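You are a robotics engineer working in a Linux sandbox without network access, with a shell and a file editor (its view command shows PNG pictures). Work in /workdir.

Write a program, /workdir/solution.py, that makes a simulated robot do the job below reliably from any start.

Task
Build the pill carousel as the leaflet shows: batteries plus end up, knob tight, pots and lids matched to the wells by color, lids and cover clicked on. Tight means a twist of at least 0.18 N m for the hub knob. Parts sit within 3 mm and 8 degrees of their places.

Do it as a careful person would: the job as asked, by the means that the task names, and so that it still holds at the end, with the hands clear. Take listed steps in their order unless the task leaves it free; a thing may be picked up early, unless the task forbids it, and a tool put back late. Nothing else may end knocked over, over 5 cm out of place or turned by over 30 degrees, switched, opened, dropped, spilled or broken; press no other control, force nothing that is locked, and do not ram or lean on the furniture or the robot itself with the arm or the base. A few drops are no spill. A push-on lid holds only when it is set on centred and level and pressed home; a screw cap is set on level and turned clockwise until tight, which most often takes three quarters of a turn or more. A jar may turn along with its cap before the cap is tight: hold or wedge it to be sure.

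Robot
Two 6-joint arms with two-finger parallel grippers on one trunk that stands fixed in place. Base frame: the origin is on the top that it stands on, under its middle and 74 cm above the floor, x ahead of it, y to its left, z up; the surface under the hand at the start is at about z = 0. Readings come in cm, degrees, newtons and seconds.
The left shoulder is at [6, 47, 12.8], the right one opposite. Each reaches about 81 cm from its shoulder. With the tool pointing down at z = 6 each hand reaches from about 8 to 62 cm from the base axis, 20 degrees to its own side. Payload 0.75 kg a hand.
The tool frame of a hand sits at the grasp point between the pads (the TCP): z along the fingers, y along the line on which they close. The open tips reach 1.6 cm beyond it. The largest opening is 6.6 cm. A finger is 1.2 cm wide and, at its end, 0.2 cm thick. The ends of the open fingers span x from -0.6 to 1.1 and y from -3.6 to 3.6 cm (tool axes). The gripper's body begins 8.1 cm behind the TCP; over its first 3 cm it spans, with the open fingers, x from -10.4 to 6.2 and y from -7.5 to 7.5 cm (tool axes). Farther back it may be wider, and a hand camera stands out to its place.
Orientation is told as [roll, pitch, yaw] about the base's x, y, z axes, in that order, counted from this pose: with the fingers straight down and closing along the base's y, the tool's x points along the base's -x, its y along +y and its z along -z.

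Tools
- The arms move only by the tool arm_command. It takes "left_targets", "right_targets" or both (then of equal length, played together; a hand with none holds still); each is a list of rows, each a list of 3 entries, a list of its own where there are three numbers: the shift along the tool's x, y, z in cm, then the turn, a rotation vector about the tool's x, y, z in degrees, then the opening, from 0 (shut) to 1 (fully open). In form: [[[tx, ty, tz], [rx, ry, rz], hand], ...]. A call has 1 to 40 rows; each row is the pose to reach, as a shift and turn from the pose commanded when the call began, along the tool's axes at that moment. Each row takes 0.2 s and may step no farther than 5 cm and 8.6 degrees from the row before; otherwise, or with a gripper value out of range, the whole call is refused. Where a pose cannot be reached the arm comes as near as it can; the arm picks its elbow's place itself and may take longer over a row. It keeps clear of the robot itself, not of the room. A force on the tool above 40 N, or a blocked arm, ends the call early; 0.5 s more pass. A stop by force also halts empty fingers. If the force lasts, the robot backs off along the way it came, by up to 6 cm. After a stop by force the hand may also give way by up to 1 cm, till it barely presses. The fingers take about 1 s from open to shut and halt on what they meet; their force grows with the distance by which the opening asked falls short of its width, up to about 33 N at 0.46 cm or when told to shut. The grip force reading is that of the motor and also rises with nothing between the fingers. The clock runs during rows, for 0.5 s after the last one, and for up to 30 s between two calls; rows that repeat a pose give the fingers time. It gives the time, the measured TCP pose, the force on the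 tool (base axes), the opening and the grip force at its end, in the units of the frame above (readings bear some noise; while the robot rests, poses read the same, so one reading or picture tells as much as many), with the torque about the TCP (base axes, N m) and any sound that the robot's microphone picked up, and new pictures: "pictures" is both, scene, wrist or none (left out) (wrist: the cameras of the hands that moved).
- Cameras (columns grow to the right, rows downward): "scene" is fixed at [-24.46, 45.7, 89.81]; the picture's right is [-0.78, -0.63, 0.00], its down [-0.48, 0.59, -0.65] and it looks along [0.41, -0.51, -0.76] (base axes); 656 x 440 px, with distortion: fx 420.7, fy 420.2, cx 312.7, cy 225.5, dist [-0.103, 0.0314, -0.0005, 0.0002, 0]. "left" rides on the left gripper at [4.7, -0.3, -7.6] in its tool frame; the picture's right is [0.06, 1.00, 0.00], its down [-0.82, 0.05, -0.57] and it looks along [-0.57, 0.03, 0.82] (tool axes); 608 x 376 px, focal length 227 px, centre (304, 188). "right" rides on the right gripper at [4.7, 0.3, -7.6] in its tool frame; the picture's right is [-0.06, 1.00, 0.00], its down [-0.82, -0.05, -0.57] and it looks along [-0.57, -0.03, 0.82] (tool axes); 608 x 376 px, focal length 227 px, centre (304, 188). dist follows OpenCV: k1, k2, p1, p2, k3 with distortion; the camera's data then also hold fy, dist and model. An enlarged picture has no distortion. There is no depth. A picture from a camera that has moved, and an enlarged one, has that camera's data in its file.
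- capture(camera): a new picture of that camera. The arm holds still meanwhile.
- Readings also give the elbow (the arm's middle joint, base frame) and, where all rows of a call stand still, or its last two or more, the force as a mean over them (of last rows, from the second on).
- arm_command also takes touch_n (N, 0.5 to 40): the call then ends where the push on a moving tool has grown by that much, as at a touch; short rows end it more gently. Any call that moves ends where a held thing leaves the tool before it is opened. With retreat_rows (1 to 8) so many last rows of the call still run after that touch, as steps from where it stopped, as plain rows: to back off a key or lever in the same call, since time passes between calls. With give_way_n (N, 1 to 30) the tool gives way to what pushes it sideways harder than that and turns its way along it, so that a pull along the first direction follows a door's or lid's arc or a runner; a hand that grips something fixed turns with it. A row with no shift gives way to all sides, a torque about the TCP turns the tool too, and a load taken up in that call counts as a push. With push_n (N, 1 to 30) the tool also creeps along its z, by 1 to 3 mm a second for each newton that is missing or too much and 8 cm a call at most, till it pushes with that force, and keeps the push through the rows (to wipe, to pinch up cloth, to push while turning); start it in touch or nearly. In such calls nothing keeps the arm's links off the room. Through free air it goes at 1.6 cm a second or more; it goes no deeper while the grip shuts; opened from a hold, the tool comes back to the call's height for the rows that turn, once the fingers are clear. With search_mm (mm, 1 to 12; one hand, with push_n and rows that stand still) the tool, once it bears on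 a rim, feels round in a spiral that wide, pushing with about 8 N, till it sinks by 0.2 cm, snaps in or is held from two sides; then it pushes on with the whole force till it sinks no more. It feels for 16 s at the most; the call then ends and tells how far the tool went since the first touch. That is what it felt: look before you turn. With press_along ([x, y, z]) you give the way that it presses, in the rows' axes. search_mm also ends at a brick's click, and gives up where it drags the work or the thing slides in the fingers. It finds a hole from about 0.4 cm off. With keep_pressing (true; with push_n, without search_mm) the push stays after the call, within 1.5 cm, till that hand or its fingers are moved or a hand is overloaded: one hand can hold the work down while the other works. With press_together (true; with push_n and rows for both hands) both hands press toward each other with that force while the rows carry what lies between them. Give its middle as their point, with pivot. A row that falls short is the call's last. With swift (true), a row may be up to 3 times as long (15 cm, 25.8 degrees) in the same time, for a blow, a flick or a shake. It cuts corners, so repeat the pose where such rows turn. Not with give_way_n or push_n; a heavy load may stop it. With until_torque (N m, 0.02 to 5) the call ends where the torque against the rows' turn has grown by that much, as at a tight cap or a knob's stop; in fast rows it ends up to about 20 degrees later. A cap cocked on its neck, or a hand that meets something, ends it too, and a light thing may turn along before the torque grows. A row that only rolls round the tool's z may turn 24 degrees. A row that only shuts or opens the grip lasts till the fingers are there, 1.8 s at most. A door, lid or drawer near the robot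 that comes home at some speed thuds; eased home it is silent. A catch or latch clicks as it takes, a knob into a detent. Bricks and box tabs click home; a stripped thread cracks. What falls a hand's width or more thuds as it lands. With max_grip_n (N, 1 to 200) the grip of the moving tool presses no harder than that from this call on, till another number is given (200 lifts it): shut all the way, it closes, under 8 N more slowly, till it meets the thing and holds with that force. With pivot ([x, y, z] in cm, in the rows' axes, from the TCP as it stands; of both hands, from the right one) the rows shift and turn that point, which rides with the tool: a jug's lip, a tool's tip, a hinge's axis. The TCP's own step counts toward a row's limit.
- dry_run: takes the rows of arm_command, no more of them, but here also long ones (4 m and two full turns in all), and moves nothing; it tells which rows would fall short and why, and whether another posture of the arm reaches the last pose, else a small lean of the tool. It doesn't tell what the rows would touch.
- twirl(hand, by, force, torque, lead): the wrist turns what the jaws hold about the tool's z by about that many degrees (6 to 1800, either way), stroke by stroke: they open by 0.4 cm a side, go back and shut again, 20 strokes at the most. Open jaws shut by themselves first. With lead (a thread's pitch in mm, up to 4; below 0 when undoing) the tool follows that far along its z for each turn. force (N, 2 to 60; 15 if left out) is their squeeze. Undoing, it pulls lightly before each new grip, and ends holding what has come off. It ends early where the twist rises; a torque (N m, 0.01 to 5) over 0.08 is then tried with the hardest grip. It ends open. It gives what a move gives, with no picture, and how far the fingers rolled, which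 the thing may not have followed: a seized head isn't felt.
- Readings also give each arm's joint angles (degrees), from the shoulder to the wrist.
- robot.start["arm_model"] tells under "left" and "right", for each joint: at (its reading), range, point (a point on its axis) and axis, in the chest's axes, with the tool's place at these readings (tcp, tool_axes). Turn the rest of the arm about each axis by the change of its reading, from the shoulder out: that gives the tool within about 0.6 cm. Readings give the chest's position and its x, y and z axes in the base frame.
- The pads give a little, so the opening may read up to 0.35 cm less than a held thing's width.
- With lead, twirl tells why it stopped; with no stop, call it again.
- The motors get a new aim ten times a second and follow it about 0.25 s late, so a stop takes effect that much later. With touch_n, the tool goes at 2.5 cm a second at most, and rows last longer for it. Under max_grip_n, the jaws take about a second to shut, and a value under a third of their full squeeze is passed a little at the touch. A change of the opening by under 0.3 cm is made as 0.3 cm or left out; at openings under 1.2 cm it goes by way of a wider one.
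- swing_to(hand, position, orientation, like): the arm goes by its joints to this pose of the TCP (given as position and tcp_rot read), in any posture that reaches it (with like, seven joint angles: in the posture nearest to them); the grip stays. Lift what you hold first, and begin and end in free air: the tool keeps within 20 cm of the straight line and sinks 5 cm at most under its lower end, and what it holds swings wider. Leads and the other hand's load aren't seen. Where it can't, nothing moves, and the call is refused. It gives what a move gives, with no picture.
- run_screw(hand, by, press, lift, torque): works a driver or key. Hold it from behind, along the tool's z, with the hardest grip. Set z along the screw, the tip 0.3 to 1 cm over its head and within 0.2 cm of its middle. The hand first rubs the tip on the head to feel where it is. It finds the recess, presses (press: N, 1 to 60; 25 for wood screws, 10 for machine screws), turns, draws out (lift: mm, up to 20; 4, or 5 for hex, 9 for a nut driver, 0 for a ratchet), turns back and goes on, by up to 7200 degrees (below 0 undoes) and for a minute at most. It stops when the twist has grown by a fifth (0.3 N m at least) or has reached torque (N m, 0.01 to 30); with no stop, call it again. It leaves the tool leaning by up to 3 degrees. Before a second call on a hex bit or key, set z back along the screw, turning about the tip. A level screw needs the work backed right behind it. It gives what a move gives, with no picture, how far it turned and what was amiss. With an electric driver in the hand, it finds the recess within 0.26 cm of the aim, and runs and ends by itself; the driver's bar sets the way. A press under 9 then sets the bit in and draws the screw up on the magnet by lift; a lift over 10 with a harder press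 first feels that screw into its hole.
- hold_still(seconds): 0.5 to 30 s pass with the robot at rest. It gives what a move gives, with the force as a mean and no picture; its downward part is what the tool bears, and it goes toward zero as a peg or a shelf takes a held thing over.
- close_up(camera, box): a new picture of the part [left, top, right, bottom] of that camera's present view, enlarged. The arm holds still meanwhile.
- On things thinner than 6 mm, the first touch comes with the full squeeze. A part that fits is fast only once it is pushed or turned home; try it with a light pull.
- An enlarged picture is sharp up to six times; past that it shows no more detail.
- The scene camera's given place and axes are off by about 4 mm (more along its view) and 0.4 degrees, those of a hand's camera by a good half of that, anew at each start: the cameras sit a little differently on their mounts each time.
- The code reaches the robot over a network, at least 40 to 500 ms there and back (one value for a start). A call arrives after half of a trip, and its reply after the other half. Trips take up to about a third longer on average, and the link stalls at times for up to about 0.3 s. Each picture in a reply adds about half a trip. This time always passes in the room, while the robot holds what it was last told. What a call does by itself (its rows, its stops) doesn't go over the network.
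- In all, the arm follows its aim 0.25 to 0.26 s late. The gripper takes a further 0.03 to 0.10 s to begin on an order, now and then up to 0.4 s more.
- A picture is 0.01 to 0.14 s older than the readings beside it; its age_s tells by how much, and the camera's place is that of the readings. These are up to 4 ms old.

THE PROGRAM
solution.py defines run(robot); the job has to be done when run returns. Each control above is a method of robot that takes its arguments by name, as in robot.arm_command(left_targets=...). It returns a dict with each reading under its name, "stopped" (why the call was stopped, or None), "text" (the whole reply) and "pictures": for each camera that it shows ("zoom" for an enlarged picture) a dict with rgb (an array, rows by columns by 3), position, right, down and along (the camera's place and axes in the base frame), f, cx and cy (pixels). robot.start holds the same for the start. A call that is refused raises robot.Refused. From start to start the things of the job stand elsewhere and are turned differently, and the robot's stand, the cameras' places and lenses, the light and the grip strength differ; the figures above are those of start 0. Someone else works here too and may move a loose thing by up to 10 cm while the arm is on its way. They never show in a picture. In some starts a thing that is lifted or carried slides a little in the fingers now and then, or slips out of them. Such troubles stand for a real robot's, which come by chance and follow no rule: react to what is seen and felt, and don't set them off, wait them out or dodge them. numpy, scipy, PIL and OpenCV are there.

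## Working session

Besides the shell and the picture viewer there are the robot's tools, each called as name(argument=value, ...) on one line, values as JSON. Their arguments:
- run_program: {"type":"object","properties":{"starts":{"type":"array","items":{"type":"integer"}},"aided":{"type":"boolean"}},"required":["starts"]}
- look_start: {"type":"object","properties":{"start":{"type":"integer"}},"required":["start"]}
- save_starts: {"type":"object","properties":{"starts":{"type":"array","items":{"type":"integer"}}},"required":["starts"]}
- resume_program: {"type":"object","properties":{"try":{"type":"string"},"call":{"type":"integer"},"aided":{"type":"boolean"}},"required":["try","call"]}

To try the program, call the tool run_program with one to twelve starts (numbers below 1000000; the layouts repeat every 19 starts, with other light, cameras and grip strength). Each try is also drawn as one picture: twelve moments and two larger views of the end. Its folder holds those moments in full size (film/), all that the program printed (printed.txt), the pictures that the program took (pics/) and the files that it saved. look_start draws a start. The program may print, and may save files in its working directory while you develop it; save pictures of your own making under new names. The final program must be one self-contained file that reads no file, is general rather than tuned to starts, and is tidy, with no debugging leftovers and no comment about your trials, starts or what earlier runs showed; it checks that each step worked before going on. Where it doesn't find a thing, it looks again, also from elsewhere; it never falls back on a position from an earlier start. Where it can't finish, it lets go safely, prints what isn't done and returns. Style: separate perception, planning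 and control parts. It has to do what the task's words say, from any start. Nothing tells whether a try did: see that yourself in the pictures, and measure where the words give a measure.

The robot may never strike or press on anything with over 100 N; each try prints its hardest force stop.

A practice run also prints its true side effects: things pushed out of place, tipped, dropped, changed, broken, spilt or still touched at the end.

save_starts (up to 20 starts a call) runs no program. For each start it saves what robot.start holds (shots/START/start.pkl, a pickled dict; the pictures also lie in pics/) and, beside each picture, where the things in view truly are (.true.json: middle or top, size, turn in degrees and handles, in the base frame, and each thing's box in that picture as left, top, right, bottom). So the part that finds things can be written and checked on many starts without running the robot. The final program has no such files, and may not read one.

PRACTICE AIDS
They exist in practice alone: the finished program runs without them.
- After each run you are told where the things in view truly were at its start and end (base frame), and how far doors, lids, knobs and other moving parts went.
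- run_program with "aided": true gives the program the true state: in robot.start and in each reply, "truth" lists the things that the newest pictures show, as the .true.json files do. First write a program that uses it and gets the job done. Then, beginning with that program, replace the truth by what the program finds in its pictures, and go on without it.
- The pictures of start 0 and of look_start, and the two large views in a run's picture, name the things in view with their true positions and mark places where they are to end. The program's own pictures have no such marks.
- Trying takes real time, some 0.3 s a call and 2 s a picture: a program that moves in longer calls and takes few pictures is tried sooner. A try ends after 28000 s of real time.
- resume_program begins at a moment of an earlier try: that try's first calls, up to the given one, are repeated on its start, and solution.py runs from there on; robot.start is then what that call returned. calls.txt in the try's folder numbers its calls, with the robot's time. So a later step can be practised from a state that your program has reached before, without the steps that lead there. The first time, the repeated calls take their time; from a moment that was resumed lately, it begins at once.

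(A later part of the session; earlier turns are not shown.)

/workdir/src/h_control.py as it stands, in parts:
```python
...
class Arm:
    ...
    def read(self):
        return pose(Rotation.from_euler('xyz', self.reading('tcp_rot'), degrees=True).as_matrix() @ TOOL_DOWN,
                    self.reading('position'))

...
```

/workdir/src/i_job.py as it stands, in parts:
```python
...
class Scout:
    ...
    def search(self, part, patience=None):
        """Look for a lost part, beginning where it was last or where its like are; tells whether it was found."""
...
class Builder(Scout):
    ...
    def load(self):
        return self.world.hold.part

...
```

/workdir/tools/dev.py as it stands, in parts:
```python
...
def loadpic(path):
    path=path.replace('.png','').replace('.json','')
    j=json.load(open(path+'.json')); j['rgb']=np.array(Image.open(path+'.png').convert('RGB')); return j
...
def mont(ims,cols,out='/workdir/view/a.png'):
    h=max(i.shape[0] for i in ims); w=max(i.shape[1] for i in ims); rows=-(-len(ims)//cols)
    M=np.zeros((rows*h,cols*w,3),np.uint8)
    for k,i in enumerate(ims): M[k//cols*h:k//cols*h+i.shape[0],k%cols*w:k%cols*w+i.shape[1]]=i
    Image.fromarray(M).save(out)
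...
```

View /workdir/runs/046_start304/film.png

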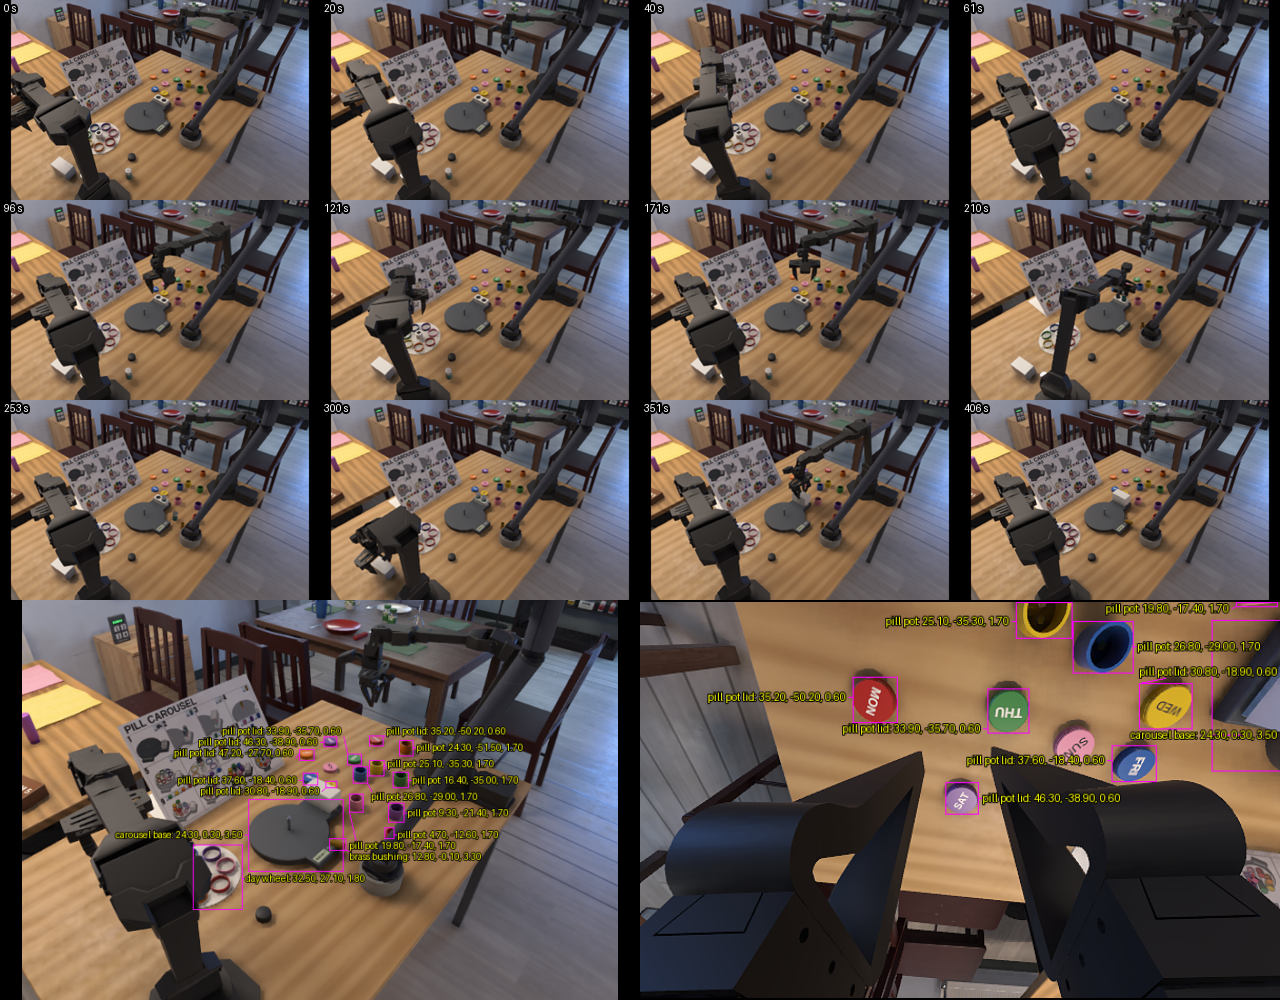

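```bash
cd /workdir/tools && cat > slips.py <<'EOF'
from dev import *
import re
for d in sorted(glob.glob('/workdir/runs/*')):
    if not os.path.exists(d+'/log.pkl'): continue
    t=open(d+'/notes.txt').read()
    if 'left the tool' not in t and 'left the fingers' not in t: continue
    L=pickle.load(open(d+'/log.pkl','rb'))
    for i,(n,a,r) in enumerate(L):
        if 'left the tool' in str(r.get('stopped')):
            h='left' if 'left_targets' in a else 'right'; prev=next(x[2] for x in L[i-1::-1] if h+'_position' in x[2])
            mv=[l for l in t.splitlines() if ' MOVE ' in l and int(l[1:].split()[0])<=i][-1:]
            f=[l for l in t.splitlines() if ' found ' in l and int(l[1:].split()[0])>=i][:1]
            print(d.split('/')[-1],i,re.search(r'row \d+',r['stopped']).group(0),'of',len(a[h+'_targets']),' '.join(mv[0].split()[4:6]) if mv else '',prev[h+'_position'],'->',r[h+'_position'],re.findall('heard:.*',r['text']),f[0].split('found')[1].split('sup')[0] if f else '')
EOF
python slips.py | cut -c1-200; sed -n 110,268p ../src/d_fit.py
```

```text
def edge_candidates(view, pixels, normals, reach):
    """Along each normal: where edges of that direction lie and how much each one counts."""
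    steps = np.arange(-reach - 1, reach + 1.01, 0.5)
    line = pixels[:, None] + steps[None, :, None] * normals[:, None]
    aside = np.c_[normals[:, 1], -normals[:, 0]][:, None]
    left, middle, right = (view.sample(view.smooth, line + k * aside) for k in (-1.2, 0, 1.2))
    profile = (left + middle + right) / 3
    across = np.linalg.norm(profile[:, 2:] - profile[:, :-2], axis=2)
    along = np.linalg.norm(right - left, axis=2)[:, 1:-1] / 2.4
    before, peak, after = across[:, :-2], across[:, 1:-1], across[:, 2:]
    is_edge = (peak > before) & (peak >= after) & (peak > 1.0) & (along[:, 1:-1] < 0.5 * peak + 0.3)
    offsets = steps[2:-2] + 0.25 * (before - after) / np.minimum(before - 2 * peak + after, -1e-6)
    return np.where(is_edge, offsets, 0), is_edge * peak ** 2 / (peak ** 2 + 6)


def refine(view, shape, frame, slack, others=(), reach=5.0, prior=None):
    """Pull the shape's edges onto the picture's.

    `slack` holds the standard deviations (three turns, three shifts, base axes) of the pose about `prior`.
    """
    prior = frame if prior is None else prior
    stiffness = np.diag(1 / np.square(slack))
    support, count, information = 0.0, 0, np.zeros((6, 6))
    grain = max(1.0, 0.025 / view.pixel_size(frame[:3, 3]))
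    for width in grain * np.geomspace(reach / 2, 0.6, 6):
        local, pixels, normals = visible_edges(view, shape, frame, others)
        count = len(local)
        if count < 10:
            return Fit(frame)
        offsets, weights = edge_candidates(view, pixels, normals, math.ceil(3 * width))
        for _ in range(3):
            points = carry(frame, local)
            now = view.project(points)
            misses = offsets - ((now - pixels) * normals).sum(1)[:, None]
            likely = weights * np.exp(-0.5 * (misses / width) ** 2)
            total = likely.sum(1)
            miss = (likely * misses).sum(1) / np.maximum(total, 1e-9)
            trust = weights.max(1) * total / (total + 0.15)
            pull = np.stack([((view.project(points + 1e-3 * axis) - now) * normals).sum(1) / 1e-3
                             for axis in np.eye(3)], 1)
            jacobian = np.c_[np.radians(np.cross(points - frame[:3, 3], pull)), pull]
            information = jacobian.T @ (jacobian * trust[:, None]) / (1 + width) ** 2
            strain = np.r_[turn_vector(frame[:3, :3] @ prior[:3, :3].T), frame[:3, 3] - prior[:3, 3]]
            step = np.linalg.solve(information + stiffness,
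                                   jacobian.T @ (trust * miss) / (1 + width) ** 2 - stiffness @ strain)
            frame = pose(turn(step[:3]) @ frame[:3, :3], frame[:3, 3] + step[3:])
        support = float((weights * np.exp(-0.5 * (misses / (0.9 * grain)) ** 2)).max(1).mean())
    return Fit(frame, support, count, information)


def sweep(view, shape, frame, radius, others=(), keep=3):
    """The best matches of the shape within `radius` cm of its pose, across the line of sight."""
    middle = frame[:3, 3]
    sight = unit(middle - view.eye)
    span = np.linalg.norm(middle - view.eye)
    pixel = view.pixel_size(middle)
    scale = int(np.clip(round(radius / pixel / 25), 1, 4))
    local, _, normals = visible_edges(view, shape, frame, others, 2.5 * scale)
    if len(local) < 10:
        return []
    chosen = np.linspace(0, len(local) - 1, min(len(local), 250)).astype(int)
    bins = np.round(np.arctan2(normals[chosen, 1], normals[chosen, 0]) * 8 / np.pi).astype(int) % 8
    side = unit(np.cross(view.camera[:3, 1], sight))
    steps = np.arange(-radius, radius + 1e-6, scale * pixel)
    grid = np.stack(np.meshgrid(steps, steps), -1).reshape(-1, 2)
    swings = turn(np.degrees(grid / span) @ np.array([side, np.cross(sight, side)]))
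    rays = (carry(frame, local[chosen]) - view.eye).T.astype(np.float32)
    seen = (view.camera[:3, :3].T @ swings).astype(np.float32) @ rays
    scores = view.edge_strength(seen[:, 0], seen[:, 1], seen[:, 2], bins, scale).mean(1).reshape(len(steps), len(steps))
    peaks = np.flatnonzero(scores >= cv2.dilate(scores, np.ones((5, 5))))
    best = peaks[np.argsort(-scores.flat[peaks])[:keep]]
    return [(scores.flat[k], pose(swings[k] @ frame[:3, :3], view.eye + swings[k] @ (middle - view.eye)), scale)
            for k in best]


def match(view, shape, frames, radius, slack, others=()):
    """The best fit of the shape within `radius` cm of any of these poses."""
    starts = sorted(((*start, frame) for frame in frames for start in sweep(view, shape, frame, radius, others)),
                    key=lambda start: -start[0])
    fits = [polish(view, shape, start, scale, slack, others, frame) for score, start, scale, frame in starts[:3]
            if score > 0.7 * starts[0][0]]
    return max(fits, key=lambda fit: fit.support, default=Fit(frames[0]))


def polish(view, shape, frame, scale, slack, others=(), prior=None):
    prior = frame if prior is None else prior
    rough = refine(view, shape, frame, slack, others, 2.5 * scale + 2, prior)
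    return refine(view, shape, rough.pose, slack, others, 3.0, prior)


def verify(view, shape, frame, others=(), strays=(), margin=0.07):
    """A fit that keeps close to the pose unless a free one is better by the margin, and whether it did keep close.

    If neither is good, free ones are also begun from the stray poses; these must be better by twice the margin.
    """
    firm = match(view, shape, [frame], 0.5, FIRM, others)
    free = polish(view, shape, firm.pose, 1, VAGUE, others)
    if len(strays) and max(firm.support, free.support) < 0.55:
        stray = match(view, shape, strays, 1.0, VAGUE, others)
        free = stray if stray.support > max(firm.support + 2 * margin, free.support) else free
    note('     verify firm', firm.support, 'free', free.support)  #dev
    return (free, False) if free.support > firm.support + margin else (firm, True)


def share_in_sight(view, shape, frame, others=()):
    """How much shows of those edges that face the camera."""
    eye = carry(inverse(frame), view.eye)
    local, _ = shape.edges(eye, 0.5)
    return float(view.shows(carry(frame, local[~shape.hides(local, eye)]), others).mean())


def comb(view, kind, attitude, is_free, keep):
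    """The best matches of a resting part anywhere on the free table."""
    tile, period = max(8.0, 1.5 * kind.radius), 360 if is_lying(attitude) else kind.period or 1
    found = []
    for x, y in itertools.product(np.arange(tile / 2, TABLE_DEPTH, tile),
                                  np.arange(tile / 2 - TABLE_SIDE, TABLE_SIDE, tile)):
        middle = np.array([x, y, attitude[2, 3]])
        pixel = view.pixel_size(middle)
        if not 8 < kind.radius / pixel < view.width or not view.inside(view.project(middle), -0.7 * tile / pixel):
            continue
        scale = int(np.clip(kind.radius / pixel / 15, 2, 5))
        steps = np.arange(-tile / 2, tile / 2, scale * pixel)
        shifts = np.c_[np.stack(np.meshgrid(steps, steps), -1).reshape(-1, 2), np.zeros(len(steps) ** 2)]
        likely = is_free(middle + shifts) & view.has_edges(middle + shifts + UP * kind.height / 2, kind.radius / pixel)
        for yaw in np.arange(0, period, max(3.0, min(12.0, 60 * scale * pixel / kind.radius))) if likely.any() else ():
            frame = standing(x, y, 0, yaw) @ attitude
            if kind is LEAFLET and (abs(wrap(yaw)) > 45 or x < 30):
                continue
            scores = np.zeros((len(steps), len(steps)), np.float32)
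            scores.flat[likely] = match_scores(view, kind.shape, frame, shifts[likely], scale)
            peaks = np.flatnonzero((scores >= cv2.dilate(scores, np.ones((7, 7)))) & (scores > 0.12))
            peaks = peaks[np.argsort(-scores.flat[peaks])[:3]]
            found += [(scores.flat[k], shifted(frame, shifts[k]), scale) for k in peaks]
    best = []
    for _, frame, scale in sorted(found, key=lambda match: -match[0]):
        if len(best) < keep and all(distance(frame, other) > 1.5 or abs(wrap(yaw_of(frame) - yaw_of(other))) > 25
                                    for other, _ in best):
            best.append((frame, scale))
    return best


def match_scores(view, shape, frame, shifts, scale):
    """How well the picture's edges match the shape's, for each shift of its pose."""
    eye = carry(inverse(frame), view.eye)
    local, along = shape.edges(eye, 2.5 * scale * view.pixel_size(frame[:3, 3]))
    chosen = np.flatnonzero(~shape.hides(local, eye))
    chosen = chosen[::1 + len(chosen) // 100]
    if not len(chosen):
        return 0
    points = carry(frame, local[chosen])
    tangents = view.project(points + 0.01 * along[chosen] @ frame[:3, :3].T) - view.project(points)
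    bins = np.round(np.arctan2(tangents[:, 0], -tangents[:, 1]) * 8 / np.pi).astype(int) % 8
    moves = (shifts @ view.camera[:3, :3]).astype(np.float32)
    seen = moves[:, None] + carry(inverse(view.camera), points).astype(np.float32)
    return view.edge_strength(seen[..., 0], seen[..., 1], seen[..., 2], bins, scale).mean(1)

Traceback (most recent call last):
  File "/workdir/tools/slips.py", line 5, in <module>
    t=open(d+'/notes.txt').read()
      ~~~~^^^^^^^^^^^^^^^^
FileNotFoundError: [Errno 2] No such file or directory: '/workdir/runs/003_start13/notes.txt'
```

```bash
cd /workdir/tools && python - <<'EOF'
from dev import *
fs=sorted(glob.glob('/workdir/runs/046_start304/pics/*zoom.png'))[-2:]
print(fs); mont([loadpic(f)['rgb'] for f in fs],2)
EOF
```

```text
['/workdir/runs/046_start304/pics/194_zoom.png', '/workdir/runs/046_start304/pics/209_zoom.png']
```

View /workdir/view/a.png

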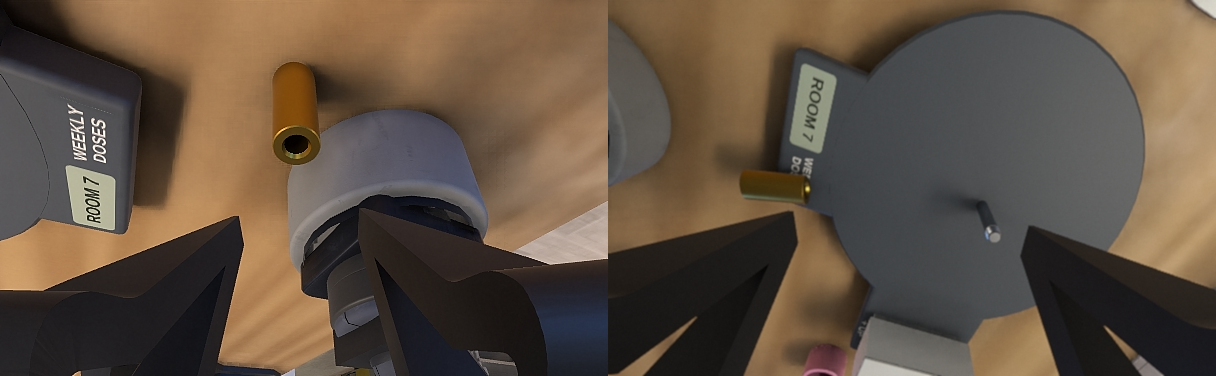

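```bash
cd /workdir/tools && sed -i "s#if not os.path.exists(d+'/log.pkl'): continue#if not os.path.exists(d+'/log.pkl') or not os.path.exists(d+'/notes.txt'): continue#" slips.py && python slips.py | cut -c1-200; grep -l "left the tool" ../runs/*/printed.txt | wc -l; grep -c . ../runs/046_start304/notes.txt; grep -h "tight route" ../runs/0[2-4]*/notes.txt | awk '{print $NF}' | sort -n | uniq -c | head -30 | tr '\n' ' '
```

```text
025_start59 227 row 1 of 1 knob left [22.55, 5.13, 9.13] -> [22.33, 4.9, 9.27] [] 
025_start66 154 row 6 of 20 wheel left [40.22, 34.27, 3.34] -> [40.08, 33.67, 13.36] []  wheel [ 40.73  34.14 -79.1 ] 
027_start84 83 row 7 of 17 battery left [13.65, 32.15, 4.62] -> [15.01, 20.66, 6.68] []  battery [14.09 27.83 -0.06] 
028_start110 285 row 1 of 1 knob left [30.9, 14.21, 8.33] -> [31.34, 14.56, 8.41] [] 
029_start26 374 row 1 of 1 knob right [34.71, -2.75, 7.85] -> [35.2, -2.86, 7.96] [] 
034_start30 177 row 9 of 9 bushing left [42.22, 26.5, 4.8] -> [42.37, 26.47, 3.43] []  bushing [ 41.71  28.91 -74.48] 
046_start210 181 row 5 of 27 wheel left [44.26, 42.03, 3.56] -> [44.25, 42.17, 11.45] []  wheel [  43.53   41.94 -179.18] 
046_start210 671 row 17 of 27 purple lid [59.46, -34.9, 2.12] -> [23.15, -13.96, 4.0] []  purple lid [ 27.19 -23.96   0.11] 
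046_start293 172 row 5 of 18 bushing right [22.88, 5.72, 3.43] -> [22.84, 5.52, 11.84] []  bushing [23.49  5.08 -0.23] 
046_start304 170 row 8 of 14 bushing right [7.0, -3.54, 3.11] -> [20.55, 1.72, 9.56] []  bushing [  13.98   -0.5  -162.75] 
4
324
      1 -2.75       1 -2.07       1 -1.00       1 -0.97       2 -0.87       1 -0.80       1 -0.70       1 -0.66       2 -0.60       2 -0.57       1 -0.56       2 -0.53       1 -0.52       2 -0.50       2 -0.48       1 -0.47       1 -0.43       1 -0.40       1 -0.37       2 -0.36       2 -0.35       1 -0.34       2 -0.30       1 -0.29       2 -0.25       1 -0.24       2 -0.23       2 -0.22       3 -0.21       4 -0.20 
```

```bash
cd /workdir && sed -n 1,209p src/a_geometry.py
```

```text
"""Builds the pill carousel: batteries, cover, bushing, wheel and knob, then the pots and their lids by colour.

Perception fits the parts' edges to the pictures and learns the arms' errors along with the parts' places.
Planning chooses hands, grasps and paths. Control steers the soft joints. The job ties these together:
it checks each step by eye, by feel or by ear, and tries it again when it has gone wrong.
"""
import contextlib
import functools
import itertools
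import math
import os
import re
from dataclasses import dataclass

os.environ['OMP_NUM_THREADS'] = os.environ['OPENBLAS_NUM_THREADS'] = '1'  # the matrices are too small for more

import cv2
import numpy as np
from scipy.optimize import linear_sum_assignment
from scipy.spatial import ConvexHull
from scipy.spatial.transform import Rotation

# ======================================================================================
# Geometry. Lengths are in cm, angles in degrees, poses are 4 x 4 matrices.
# ======================================================================================

UP = np.array([0.0, 0.0, 1.0])
UPRIGHT = np.eye(4)
TOOL_DOWN = np.diag([-1.0, 1.0, -1.0])


def pose(rotation=None, position=None):
    matrix = np.eye(4)
    if rotation is not None:
        matrix[:3, :3] = rotation
    if position is not None:
        matrix[:3, 3] = position
    return matrix


def inverse(frame):
    return pose(frame[:3, :3].T, -frame[:3, :3].T @ frame[:3, 3])


def carry(frame, points):
    return np.asarray(points, float) @ frame[:3, :3].T + frame[:3, 3]


def turn(vector):
    return Rotation.from_rotvec(vector, degrees=True).as_matrix()


def turn_vector(rotation):
    return Rotation.from_matrix(rotation).as_rotvec(degrees=True)


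def standing(x, y, z=0.0, yaw=0.0):
    return pose(turn([0, 0, yaw]), [x, y, z])


def shifted(frame, shift):
    return pose(frame[:3, :3], frame[:3, 3] + shift)


def spun(frame, angle):
    """A pose turned about the upright through its origin."""
    return pose(turn([0, 0, angle]) @ frame[:3, :3], frame[:3, 3])


def heading(vector):
    return math.degrees(math.atan2(vector[1], vector[0]))


def is_lying(frame):
    return abs(frame[2, 2]) < 0.7


def yaw_of(frame):
    return heading(frame[:3, 2 if is_lying(frame) else 0])


def tilt_of(frame):
    return angle_between(frame[:3, 2], UP)


def angle_between(a, b):
    return math.degrees(math.atan2(np.linalg.norm(np.cross(a, b)), np.dot(a, b)))


def wrap(angle, period=360.0):
    return (angle + period / 2) % period - period / 2


def unit(vector):
    return vector / np.linalg.norm(vector, axis=-1, keepdims=True)


def distance(a, b):
    """How far apart two poses are, seen from above."""
    return float(np.linalg.norm(a[:2, 3] - b[:2, 3]))


def angle_apart(a, b):
    return float(np.linalg.norm(turn_vector(b[:3, :3] @ a[:3, :3].T)))


def between(a, b, share):
    rotation = turn(share * turn_vector(b[:3, :3] @ a[:3, :3].T)) @ a[:3, :3]
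    return pose(rotation, a[:3, 3] + share * (b[:3, 3] - a[:3, 3]))


def steps_between(a, b, stride, swing=8.0):
    """Poses in a straight line after a, up to and with b, no more than `stride` cm and `swing` degrees apart."""
    count = max(1, math.ceil(max(np.linalg.norm(b[:3, 3] - a[:3, 3]) / stride, angle_apart(a, b) / swing)))
    return [between(a, b, k / count) for k in range(1, count + 1)]


class Shape:
    """A part as upright tubes and convex blocks, with the edges that show in a picture."""

    def __init__(self):
        self.rings, self.walls, self.lines, self.tubes, self.hulls = [], [], [], [], []

    def ring(self, radius, z, at=(0, 0)):
        self.rings.append((*at, radius, z))
        return self

    def wall(self, radius, low, high, at=(0, 0)):
        self.walls.append((*at, radius, low, high))
        return self

    def line(self, a, b):
        self.lines.append((np.array(a, float), np.array(b, float)))
        return self

    def solid_tube(self, inner, outer, low, high, at=(0, 0)):
        self.tubes.append((*at, inner, outer, low, high))
        return self

    def solid_hull(self, corners):
        self.hulls.append(np.unique(ConvexHull(corners).equations.round(6), axis=0))
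        return self

    def solid_box(self, low, high):
        return self.solid_hull(list(itertools.product(*zip(low, high))))

    def tube(self, inner, outer, low, high, at=(0, 0)):
        self.solid_tube(inner, outer, low, high, at).wall(outer, low, high, at)
        self.ring(outer, low, at).ring(outer, high, at)
        return self.ring(inner, high, at) if inner else self

    def box(self, low, high):
        corners = list(itertools.product(*zip(low, high)))
        for a, b in itertools.combinations(corners, 2):
            if sum(i != j for i, j in zip(a, b)) == 1:
                self.line(a, b)
        return self.solid_box(low, high)

    def edges(self, eye, step):
        """Points along the edges, about a step apart, and the edges' directions there."""
        points, directions = [], []
        for x, y, radius, z in self.rings:
            a = np.linspace(0, 2 * np.pi, max(12, int(2 * np.pi * radius / step)), endpoint=False)
            points.append(np.c_[x + radius * np.cos(a), y + radius * np.sin(a), np.full(len(a), z)])
            directions.append(np.c_[-np.sin(a), np.cos(a), np.zeros(len(a))])
        lines = list(self.lines)
        for x, y, radius, low, high in self.walls:
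            away = math.hypot(eye[0] - x, eye[1] - y)
            for side in (-1, 1) if away > 1.3 * radius else ():
                a = math.atan2(eye[1] - y, eye[0] - x) + side * math.acos(radius / away)
                foot = np.array([x + radius * math.cos(a), y + radius * math.sin(a), 0])
                lines.append((foot + low * UP, foot + high * UP))
        for a, b in lines:
            count = max(1, int(np.linalg.norm(b - a) / step))
            points.append(a + np.outer((np.arange(count) + 0.5) / count, b - a))
            directions.append(np.tile(unit(b - a), (count, 1)))
        return np.vstack(points), np.vstack(directions)

    def hides(self, points, eye, margin=-0.02):
        """Which points the solids, grown by the margin, hide from the eye."""
        rays = eye - points
        rays[np.abs(rays) < 1e-9] = 1e-9
        hidden = np.zeros(len(points), bool)
        for x, y, inner, outer, low, high in self.tubes:
            ends = (np.array([[low - margin], [high + margin]]) - points[:, 2]) / rays[:, 2]
            first, last = np.clip(ends.min(0), 0, 1), np.clip(ends.max(0), 0, 1)
            start, way = points[:, :2] - (x, y), rays[:, :2]
            nearest = np.clip(-(start * way).sum(1) / (way * way).sum(1), first, last)
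            away = [np.linalg.norm(start + way * t[:, None], axis=1) for t in (nearest, first, last)]
            hidden |= (last > first) & (away[0] < outer + margin) & (np.maximum(away[1], away[2]) > inner - margin)
        for planes in self.hulls:
            slope = rays @ planes[:, :3].T + 1e-12
            crossing = (margin - points @ planes[:, :3].T - planes[:, 3]) / slope
            way_in, way_out = np.where(slope < 0, crossing, 0), np.where(slope > 0, crossing, 1)
            hidden |= way_out.min(1, initial=1) > way_in.max(1, initial=0)
        return hidden

    def distances(self, points):
        """How far the points are from the solids; below zero inside them."""
        nearest = np.full(len(points), np.inf)
        for x, y, inner, outer, low, high in self.tubes:
            away = np.hypot(points[:, 0] - x, points[:, 1] - y)
            across = np.maximum(away - outer, inner - away) if inner else away - outer
            along = np.maximum(points[:, 2] - high, low - points[:, 2])
            outside = np.hypot(np.maximum(across, 0), np.maximum(along, 0))
            nearest = np.minimum(nearest, outside + np.minimum(np.maximum(across, along), 0))
        for planes in self.hulls:
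            nearest = np.minimum(nearest, (points @ planes[:, :3].T + planes[:, 3]).max(1))
        return nearest
```

```bash
cd /workdir && ls && ls bak runs | tail -30 && wc -l src/*.py && cp -r src bak/src_17
```

```text
bak
exp
pics
runs
shots
solution.py
src
start0
tools
view
035_start149
035_start150
035_start151
035_start152
036_start142
036_start144
036_start147
036_start148
037_start144
038_start153
038_start154
038_start155
038_start156
038_start157
038_start158
038_start159
038_start160
038_start161
038_start162
039_start159
046_start159
046_start203
046_start207
046_start210
046_start259
046_start261
046_start278
046_start293
046_start300
046_start304
   209 src/a_geometry.py
   121 src/b_robot.py
   133 src/c_parts.py
   286 src/d_fit.py
   102 src/e_belief.py
   267 src/f_sight.py
   322 src/g_plan.py
   212 src/h_control.py
   600 src/i_job.py
  2252 total
```

```bash
cd /workdir && cat src/f_sight.py
```

```text
# ======================================================================================
# Perception: finding the parts, telling their colours and keeping track of them.
# ======================================================================================

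HUES = {'red': (1, 4), 'orange': (23, 5), 'yellow': (48, 6), 'green': (128, 20), 'blue': (221, 9), 'purple': (267, 13),
        'pink': (334, 11)}
GREYS = {BASE: (0.94, 1.0, 1.09), WHEEL: (1.0, 1.0, 1.0)}


def colour_cost(seen, colour):
    hue, spread = HUES[colour]
    return 2.0 if seen is None else min(abs(wrap(seen[0] - hue)) / spread, 4.0)


def discord(part, tints):
    """How much more these tints speak for another colour than for the part's."""
    tints = [seen for seen in tints if seen is not None]
    if not part.colour or not tints:
        return 0.0
    costs = {colour: np.mean([colour_cost(seen, colour) for seen in tints]) for colour in COLOURS}
    return costs[part.colour] - min(costs.values())


def looks_like(kind, seen):
    """Whether a tint could be that of this kind of part."""
    if seen is None:
        return False
    hue, saturation, brightness = seen
    if kind in (POT, LID):
        return saturation > 0.15 and min(colour_cost(seen, colour) for colour in COLOURS) < 3
    if kind is BUSHING:
        return 20 < hue < 60 and saturation > 0.52
    if kind in (BASE, KNOB):
        return brightness < 0.6 and saturation * brightness < 0.17
    return saturation < 0.35 and (kind is BATTERY or brightness > 0.25)


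def is_home(kind, offset):
    """Whether a part with this pose relative to its seat counts as being in it, or as ready to be clicked on."""
    if kind in (COVER, LID):
        return np.linalg.norm(offset[:2, 3]) < 0.45 and abs(offset[2, 3]) < 1.0 and tilt_of(offset) < 14
    turned = kind is WHEEL and abs(yaw_of(offset)) > 5
    down = abs(offset[2, 3]) < 0.3 + 0.8 / kind.radius
    return np.linalg.norm(offset[:2, 3]) < 0.28 and down and tilt_of(offset) < 6 and not turned


@dataclass
class Hold:
    """A part between a hand's fingers, with its pose in the hand camera's axes as gripped and as last seen."""
    hand: str
    part: Part
    gripped: np.ndarray
    seen: np.ndarray


class World:
    """The parts and what is known of their places."""

    def __init__(self):
        self.belief, self.hold = Belief(), None
        self.leaflet, self.base, self.wheel, self.cover, self.bushing, self.knob = (
            Part(kind) for kind in (LEAFLET, BASE, WHEEL, COVER, BUSHING, KNOB))
        self.batteries = [Part(BATTERY), Part(BATTERY)]
        self.pots, self.lids = ({colour: Part(kind, colour) for colour in COLOURS} for kind in (POT, LID))
        self.parts = [self.leaflet, self.base, self.wheel, *self.pots.values(), *self.lids.values(), self.cover,
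                      *self.batteries, self.knob, self.bushing]

    def pose_of(self, part):
        return self.belief.pose_of(part)

    def seat_pose(self, seat):
        return self.pose_of(seat.carrier) @ seat.offset

    def take_hold(self, hand, part, held):
        self.belief.place(part, self.pose_of(part))
        seen = inverse(self.belief.mount(hand)) @ held
        part.state, self.hold = 'held', Hold(hand, part, seen, seen)

    def held_pose(self):
        """The held part's pose in the tool's axes."""
        return self.belief.mount(self.hold.hand) @ self.hold.seen

    def is_holding(self, hand):
        return self.hold is not None and self.hold.hand == hand

    def lost(self, kind=None):
        return [part for part in self.parts if part.state == 'lost' and kind in (None, part.kind)]

    def solids(self, near, within, but=()):
        """The (shape, pose) pairs of the resting parts around a point."""
        resting = [(part, self.pose_of(part)) for part in self.parts
                   if part not in but and all(member.state in ('loose', 'fitted') for member in part.stack)]
        return [(part.kind.shape, frame) for part, frame in resting
                if np.linalg.norm(frame[:2, 3] - near[:2]) < within + part.kind.radius + 7 * (part.kind is BASE)]

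    def room_at(self, points, but=()):
        """How far points just above the table are from the known things."""
        points = np.c_[points[:, :2], np.full(len(points), 0.2)]
        room = FIXTURES.distances(points)
        for shape, frame in self.solids(points.mean(0), np.ptp(points, axis=0).max() + 12, but):
            room = np.minimum(room, shape.distances(carry(inverse(frame), points)))
        return room


class Eyes:
    """Takes pictures and feeds what they show to the world."""

    def __init__(self, link, world):
        self.link, self.world, self.belief = link, world, world.belief
        self.lenses = {source: View(picture) for source, picture in link.robot.start['pictures'].items()}
        self.whites = {source: [] for source in self.lenses}

    def take(self, source, box=None):
        lens = self.lenses[source]
        box = box or [0, 0, lens.width, lens.height]
        picture = self.link.call('close_up', camera=source, box=[float(value) for value in box])['pictures']['zoom']
        return self.correct(View(picture, source, self.link.readings.get(f'{source}_finger_gap')))

    def correct(self, view):
        """Bring a view's camera, and the fingers and their load before it, up to date with the belief."""
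        view.camera = self.belief.camera(view.source, view.read_camera)
        view.cast = np.median(self.whites[view.source] or [np.ones(3)], axis=0)
        if view.source in SIDES:
            view.blockers = [(fingers_shape(view.gap), self.tool_of(view))]
        if self.world.is_holding(view.source):
            view.blockers.append((self.world.hold.part.kind.shape, view.camera @ self.world.hold.seen))
        return view

    def tool_of(self, view):
        return view.camera @ inverse(self.belief.mount(view.source))

    def aim_at(self, source, points, tool=None):
        """An enlarged picture that holds these points; a hand's camera needs its tool's pose."""
        lens = self.lenses[source]
        if source in SIDES:
            lens.camera = tool @ self.belief.mount(source)
        size = np.array([lens.width, lens.height], float)
        pixels = np.clip(lens.project(points), 0, size)
        extent = size * np.clip((np.ptp(pixels, axis=0) / size).max(), 0.25, 1)
        corner = np.clip((pixels.min(0) + pixels.max(0) - extent) / 2, 0, size - extent)
        return self.take(source, [*corner, *(corner + extent)])

    def around(self, part, frame):
        return self.world.solids(frame[:3, 3], part.kind.radius + 5, [part])

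    def observe(self, view, part, radius, slack=RESTING, yaws=(0,)):
        """Look for a resting part near its believed place and take in what shows; tells whether it is there."""
        frame = self.world.pose_of(part)
        others = self.around(part, frame)
        fit = match(self.correct(view), part.kind.shape, [spun(frame, yaw) for yaw in yaws], radius, slack, others)
        likely = (fit.support > 0.42 and fit.count > 25
                  and discord(part, [skin_tint(view, part.kind, fit.pose, others)]) < 1.5)
        surprise = self.belief.see(view, part, fit) if likely else math.inf
        note('   observe', part, view.source, 'sup', fit.support, fit.count, 'miss', fit.pose[:3, 3] - frame[:3, 3], turn_vector(fit.pose[:3, :3] @ frame[:3, :3].T), 'sur', surprise, 'now', self.belief.state(part), 'tint', skin_tint(view, part.kind, fit.pose, others))  #dev
        return surprise < GATE

    def missing(self, view, parts):
        """Those of the resting parts that ought to show plainly in a view and don't."""
        for part in parts:
            frame = self.world.pose_of(part)
            others = self.around(part, frame)
            large = part.kind.radius > 15 * view.pixel_size(frame[:3, 3])
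            if large and share_in_sight(view, part.kind.shape, frame, others) > 0.8:
                fit = match(view, part.kind.shape, [frame], 1.0, RESTING, others)
                note('   audit', part, fit.support, fit.count)  #dev
                if fit.support < 0.35:
                    yield part

    def candidates(self, view, kind, attitude):
        """Fits of this kind of part on the free table, each with its merit."""
        small = min(kind.radius, 2.4)
        for frame, scale in comb(view, kind, attitude, lambda points: self.world.room_at(points) > small - 0.8,
                                 len(self.world.lost(kind)) + 2):
            others = self.world.solids(frame[:3, 3], kind.radius + 5)
            fit = polish(view, kind.shape, frame, scale, (2, 2, 6, 1, 1, 0.6), others)
            fit.tint = skin_tint(view, kind, fit.pose, others)
            merit = fit.support * min(1.0, 0.3 + share_in_sight(view, kind.shape, fit.pose, others)) if fit.count else 0
            if merit > 0.35: note('   cand', kind.name, view.source, 'merit', merit, fit.support, fit.count, fit.pose[:3, 3], yaw_of(fit.pose), fit.tint, looks_like(kind, fit.tint))  #dev
            if merit > kind.least_merit and looks_like(kind, fit.tint):
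                yield merit, view, fit, frame

    def find(self, kind, views, attitude=UPRIGHT):
        """Give the lost parts of a kind the places of the best candidates in these views."""
        lost, found, chosen, apart = self.world.lost(kind), [], [], 1.6 * max(kind.radius, 2)
        for view in views:
            if sum(merit > kind.least_merit + 0.15 for merit, *_ in chosen) < len(lost):
                found = sorted([*found, *self.candidates(self.correct(view), kind, attitude)], key=lambda one: -one[0])
                chosen = [one for k, one in enumerate(found)
                          if all(distance(one[3], better[3]) > apart for better in found[:k])]
        costs = np.zeros((len(chosen), len(lost)))
        for row, (merit, _, _, frame) in enumerate(chosen):
            tints = [fit.tint for _, _, fit, other in found if distance(frame, other) < apart]
            costs[row] = [discord(part, tints) - 2 * merit for part in lost]
        for row, column in zip(*linear_sum_assignment(np.minimum(costs, 0))):
            if costs[row, column] < 0:
                self.adopt(lost[column], *chosen[row][1:])

    def adopt(self, part, view, fit, frame):
        """Begin to track a part from a fit and the resting pose that goes with it."""
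        if part.kind is WHEEL:
            fit.pose = self.match_wells(view, fit.pose)
        if part.kind is BATTERY and is_lying(frame):
            fit.pose, frame = self.match_ends(view, fit.pose, frame)
        if part.kind.period or is_lying(frame):
            frame = spun(frame, yaw_of(fit.pose) - yaw_of(frame))
        self.belief.place(part, frame, max(2.0, part.kind.radius / 5))
        part.state = 'loose'
        self.belief.see(view, part, fit)
        note('found', part, self.belief.state(part), 'sup', fit.support, fit.tint)  #dev

    def match_wells(self, view, frame):
        """The wheel's pose, turned by whole wells so that their colours agree."""
        rims = [carry(frame, circle(2.14, WELL_RIM, WELLS[colour])) for colour in COLOURS]
        seen = [tint(view, rim[view.shows(rim)]) for rim in rims]
        costs = [sum(colour_cost(seen[(i + k) % 7], colour) for i, colour in enumerate(COLOURS)) for k in range(7)]
        shift = np.argmin(costs)
        return frame @ standing(0, 0, 0, -shift * 360 / 7)

    @staticmethod
    def match_ends(view, *frames):
        """These poses of a lying battery, turned end for end if its green end shows where the silver one should."""
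        ends = [carry(frames[0], [[0, 0, z] for z in np.linspace(low, low + 1, 8)]) for low in (0.5, 3.5)]
        redness = [np.median(view.sample(view.lab, view.project(end + 0.8 * UP))[:, 1]) for end in ends]
        note('   ends', redness)  #dev
        flip = pose(turn([180, 0, 0]), [0, 0, BATTERY.height]) if redness[0] > redness[1] else UPRIGHT
        return [frame @ flip for frame in frames]

    def calibrate(self, part, views):
        """Learn the arms' and cameras' errors and colour casts from the views that show enough of a large part."""
        for view in views:
            share = share_in_sight(self.correct(view), part.kind.shape, self.world.pose_of(part))
            if share > 0.35 and self.observe(view, part, 3.0, VAGUE, (-4, 0, 4)):
                skin = visible_skin(self.correct(view), part.kind, self.world.pose_of(part))
                if len(skin) > 8:
                    white = np.median(view.sample(view.rgb, view.project(skin)), axis=0) / GREYS[part.kind]
                    self.whites[view.source].append(white / white.mean())
                    note('   white', view.source, part, white / white.mean())  #dev

    def measure_hold(self, view, margin):
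        """Take in how the held part sits between the fingers; tells whether it shows there."""
        hold, tool = self.world.hold, self.tool_of(self.correct(view))
        view.blockers.pop()
        frame, pads = view.camera @ hold.gripped, carry(tool, [0, 0, TIP - 0.5])
        strays = [pose(None, pads - drop * UP) @ pose(turn(swing * tool[:3, 1])) @ shifted(frame, -pads)
                  for swing in (-30, -20, -10, 0, 10, 20, 30) for drop in (0, 0.8)]
        fit, firm = verify(view, hold.part.kind.shape, frame, self.around(hold.part, frame), strays, margin)
        note('   in hand', hold.part, 'sup', fit.support, fit.count, 'firm' if firm else 'SLID', 'pos', (inverse(tool) @ fit.pose)[:3, 3], 'moved', tool[:3, :3].T @ (fit.pose[:3, 3] - frame[:3, 3]), tool[:3, :3].T @ turn_vector(fit.pose[:3, :3] @ frame[:3, :3].T), 'tint', skin_tint(view, hold.part.kind, fit.pose))  #dev
        if fit.support < 0.36:
            return False
        hold.seen = inverse(view.camera) @ fit.pose
        if not firm or np.linalg.norm(fit.pose[:3, 3] - frame[:3, 3]) > 0.35:
            hold.gripped = hold.seen
        return True

    def measure_seated(self, view, part):
        """The pose of a part that has just been let go, or None if it doesn't show where it was left."""
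        frame = self.world.pose_of(part)
        strays = [shifted(frame, lift * UP) for lift in (0, 0.7, 1.4, 2.1)]
        fit, firm = verify(self.correct(view), part.kind.shape, frame, self.around(part, frame), strays)
        note('   seated', part, 'sup', fit.support, fit.count, firm, fit.pose[:3, 3] - frame[:3, 3], tilt_of(fit.pose))  #dev
        if fit.support < 0.42:
            return None
        if firm and self.belief.see(view, part, fit) < GATE:
            return self.world.pose_of(part)
        return fit.pose
```

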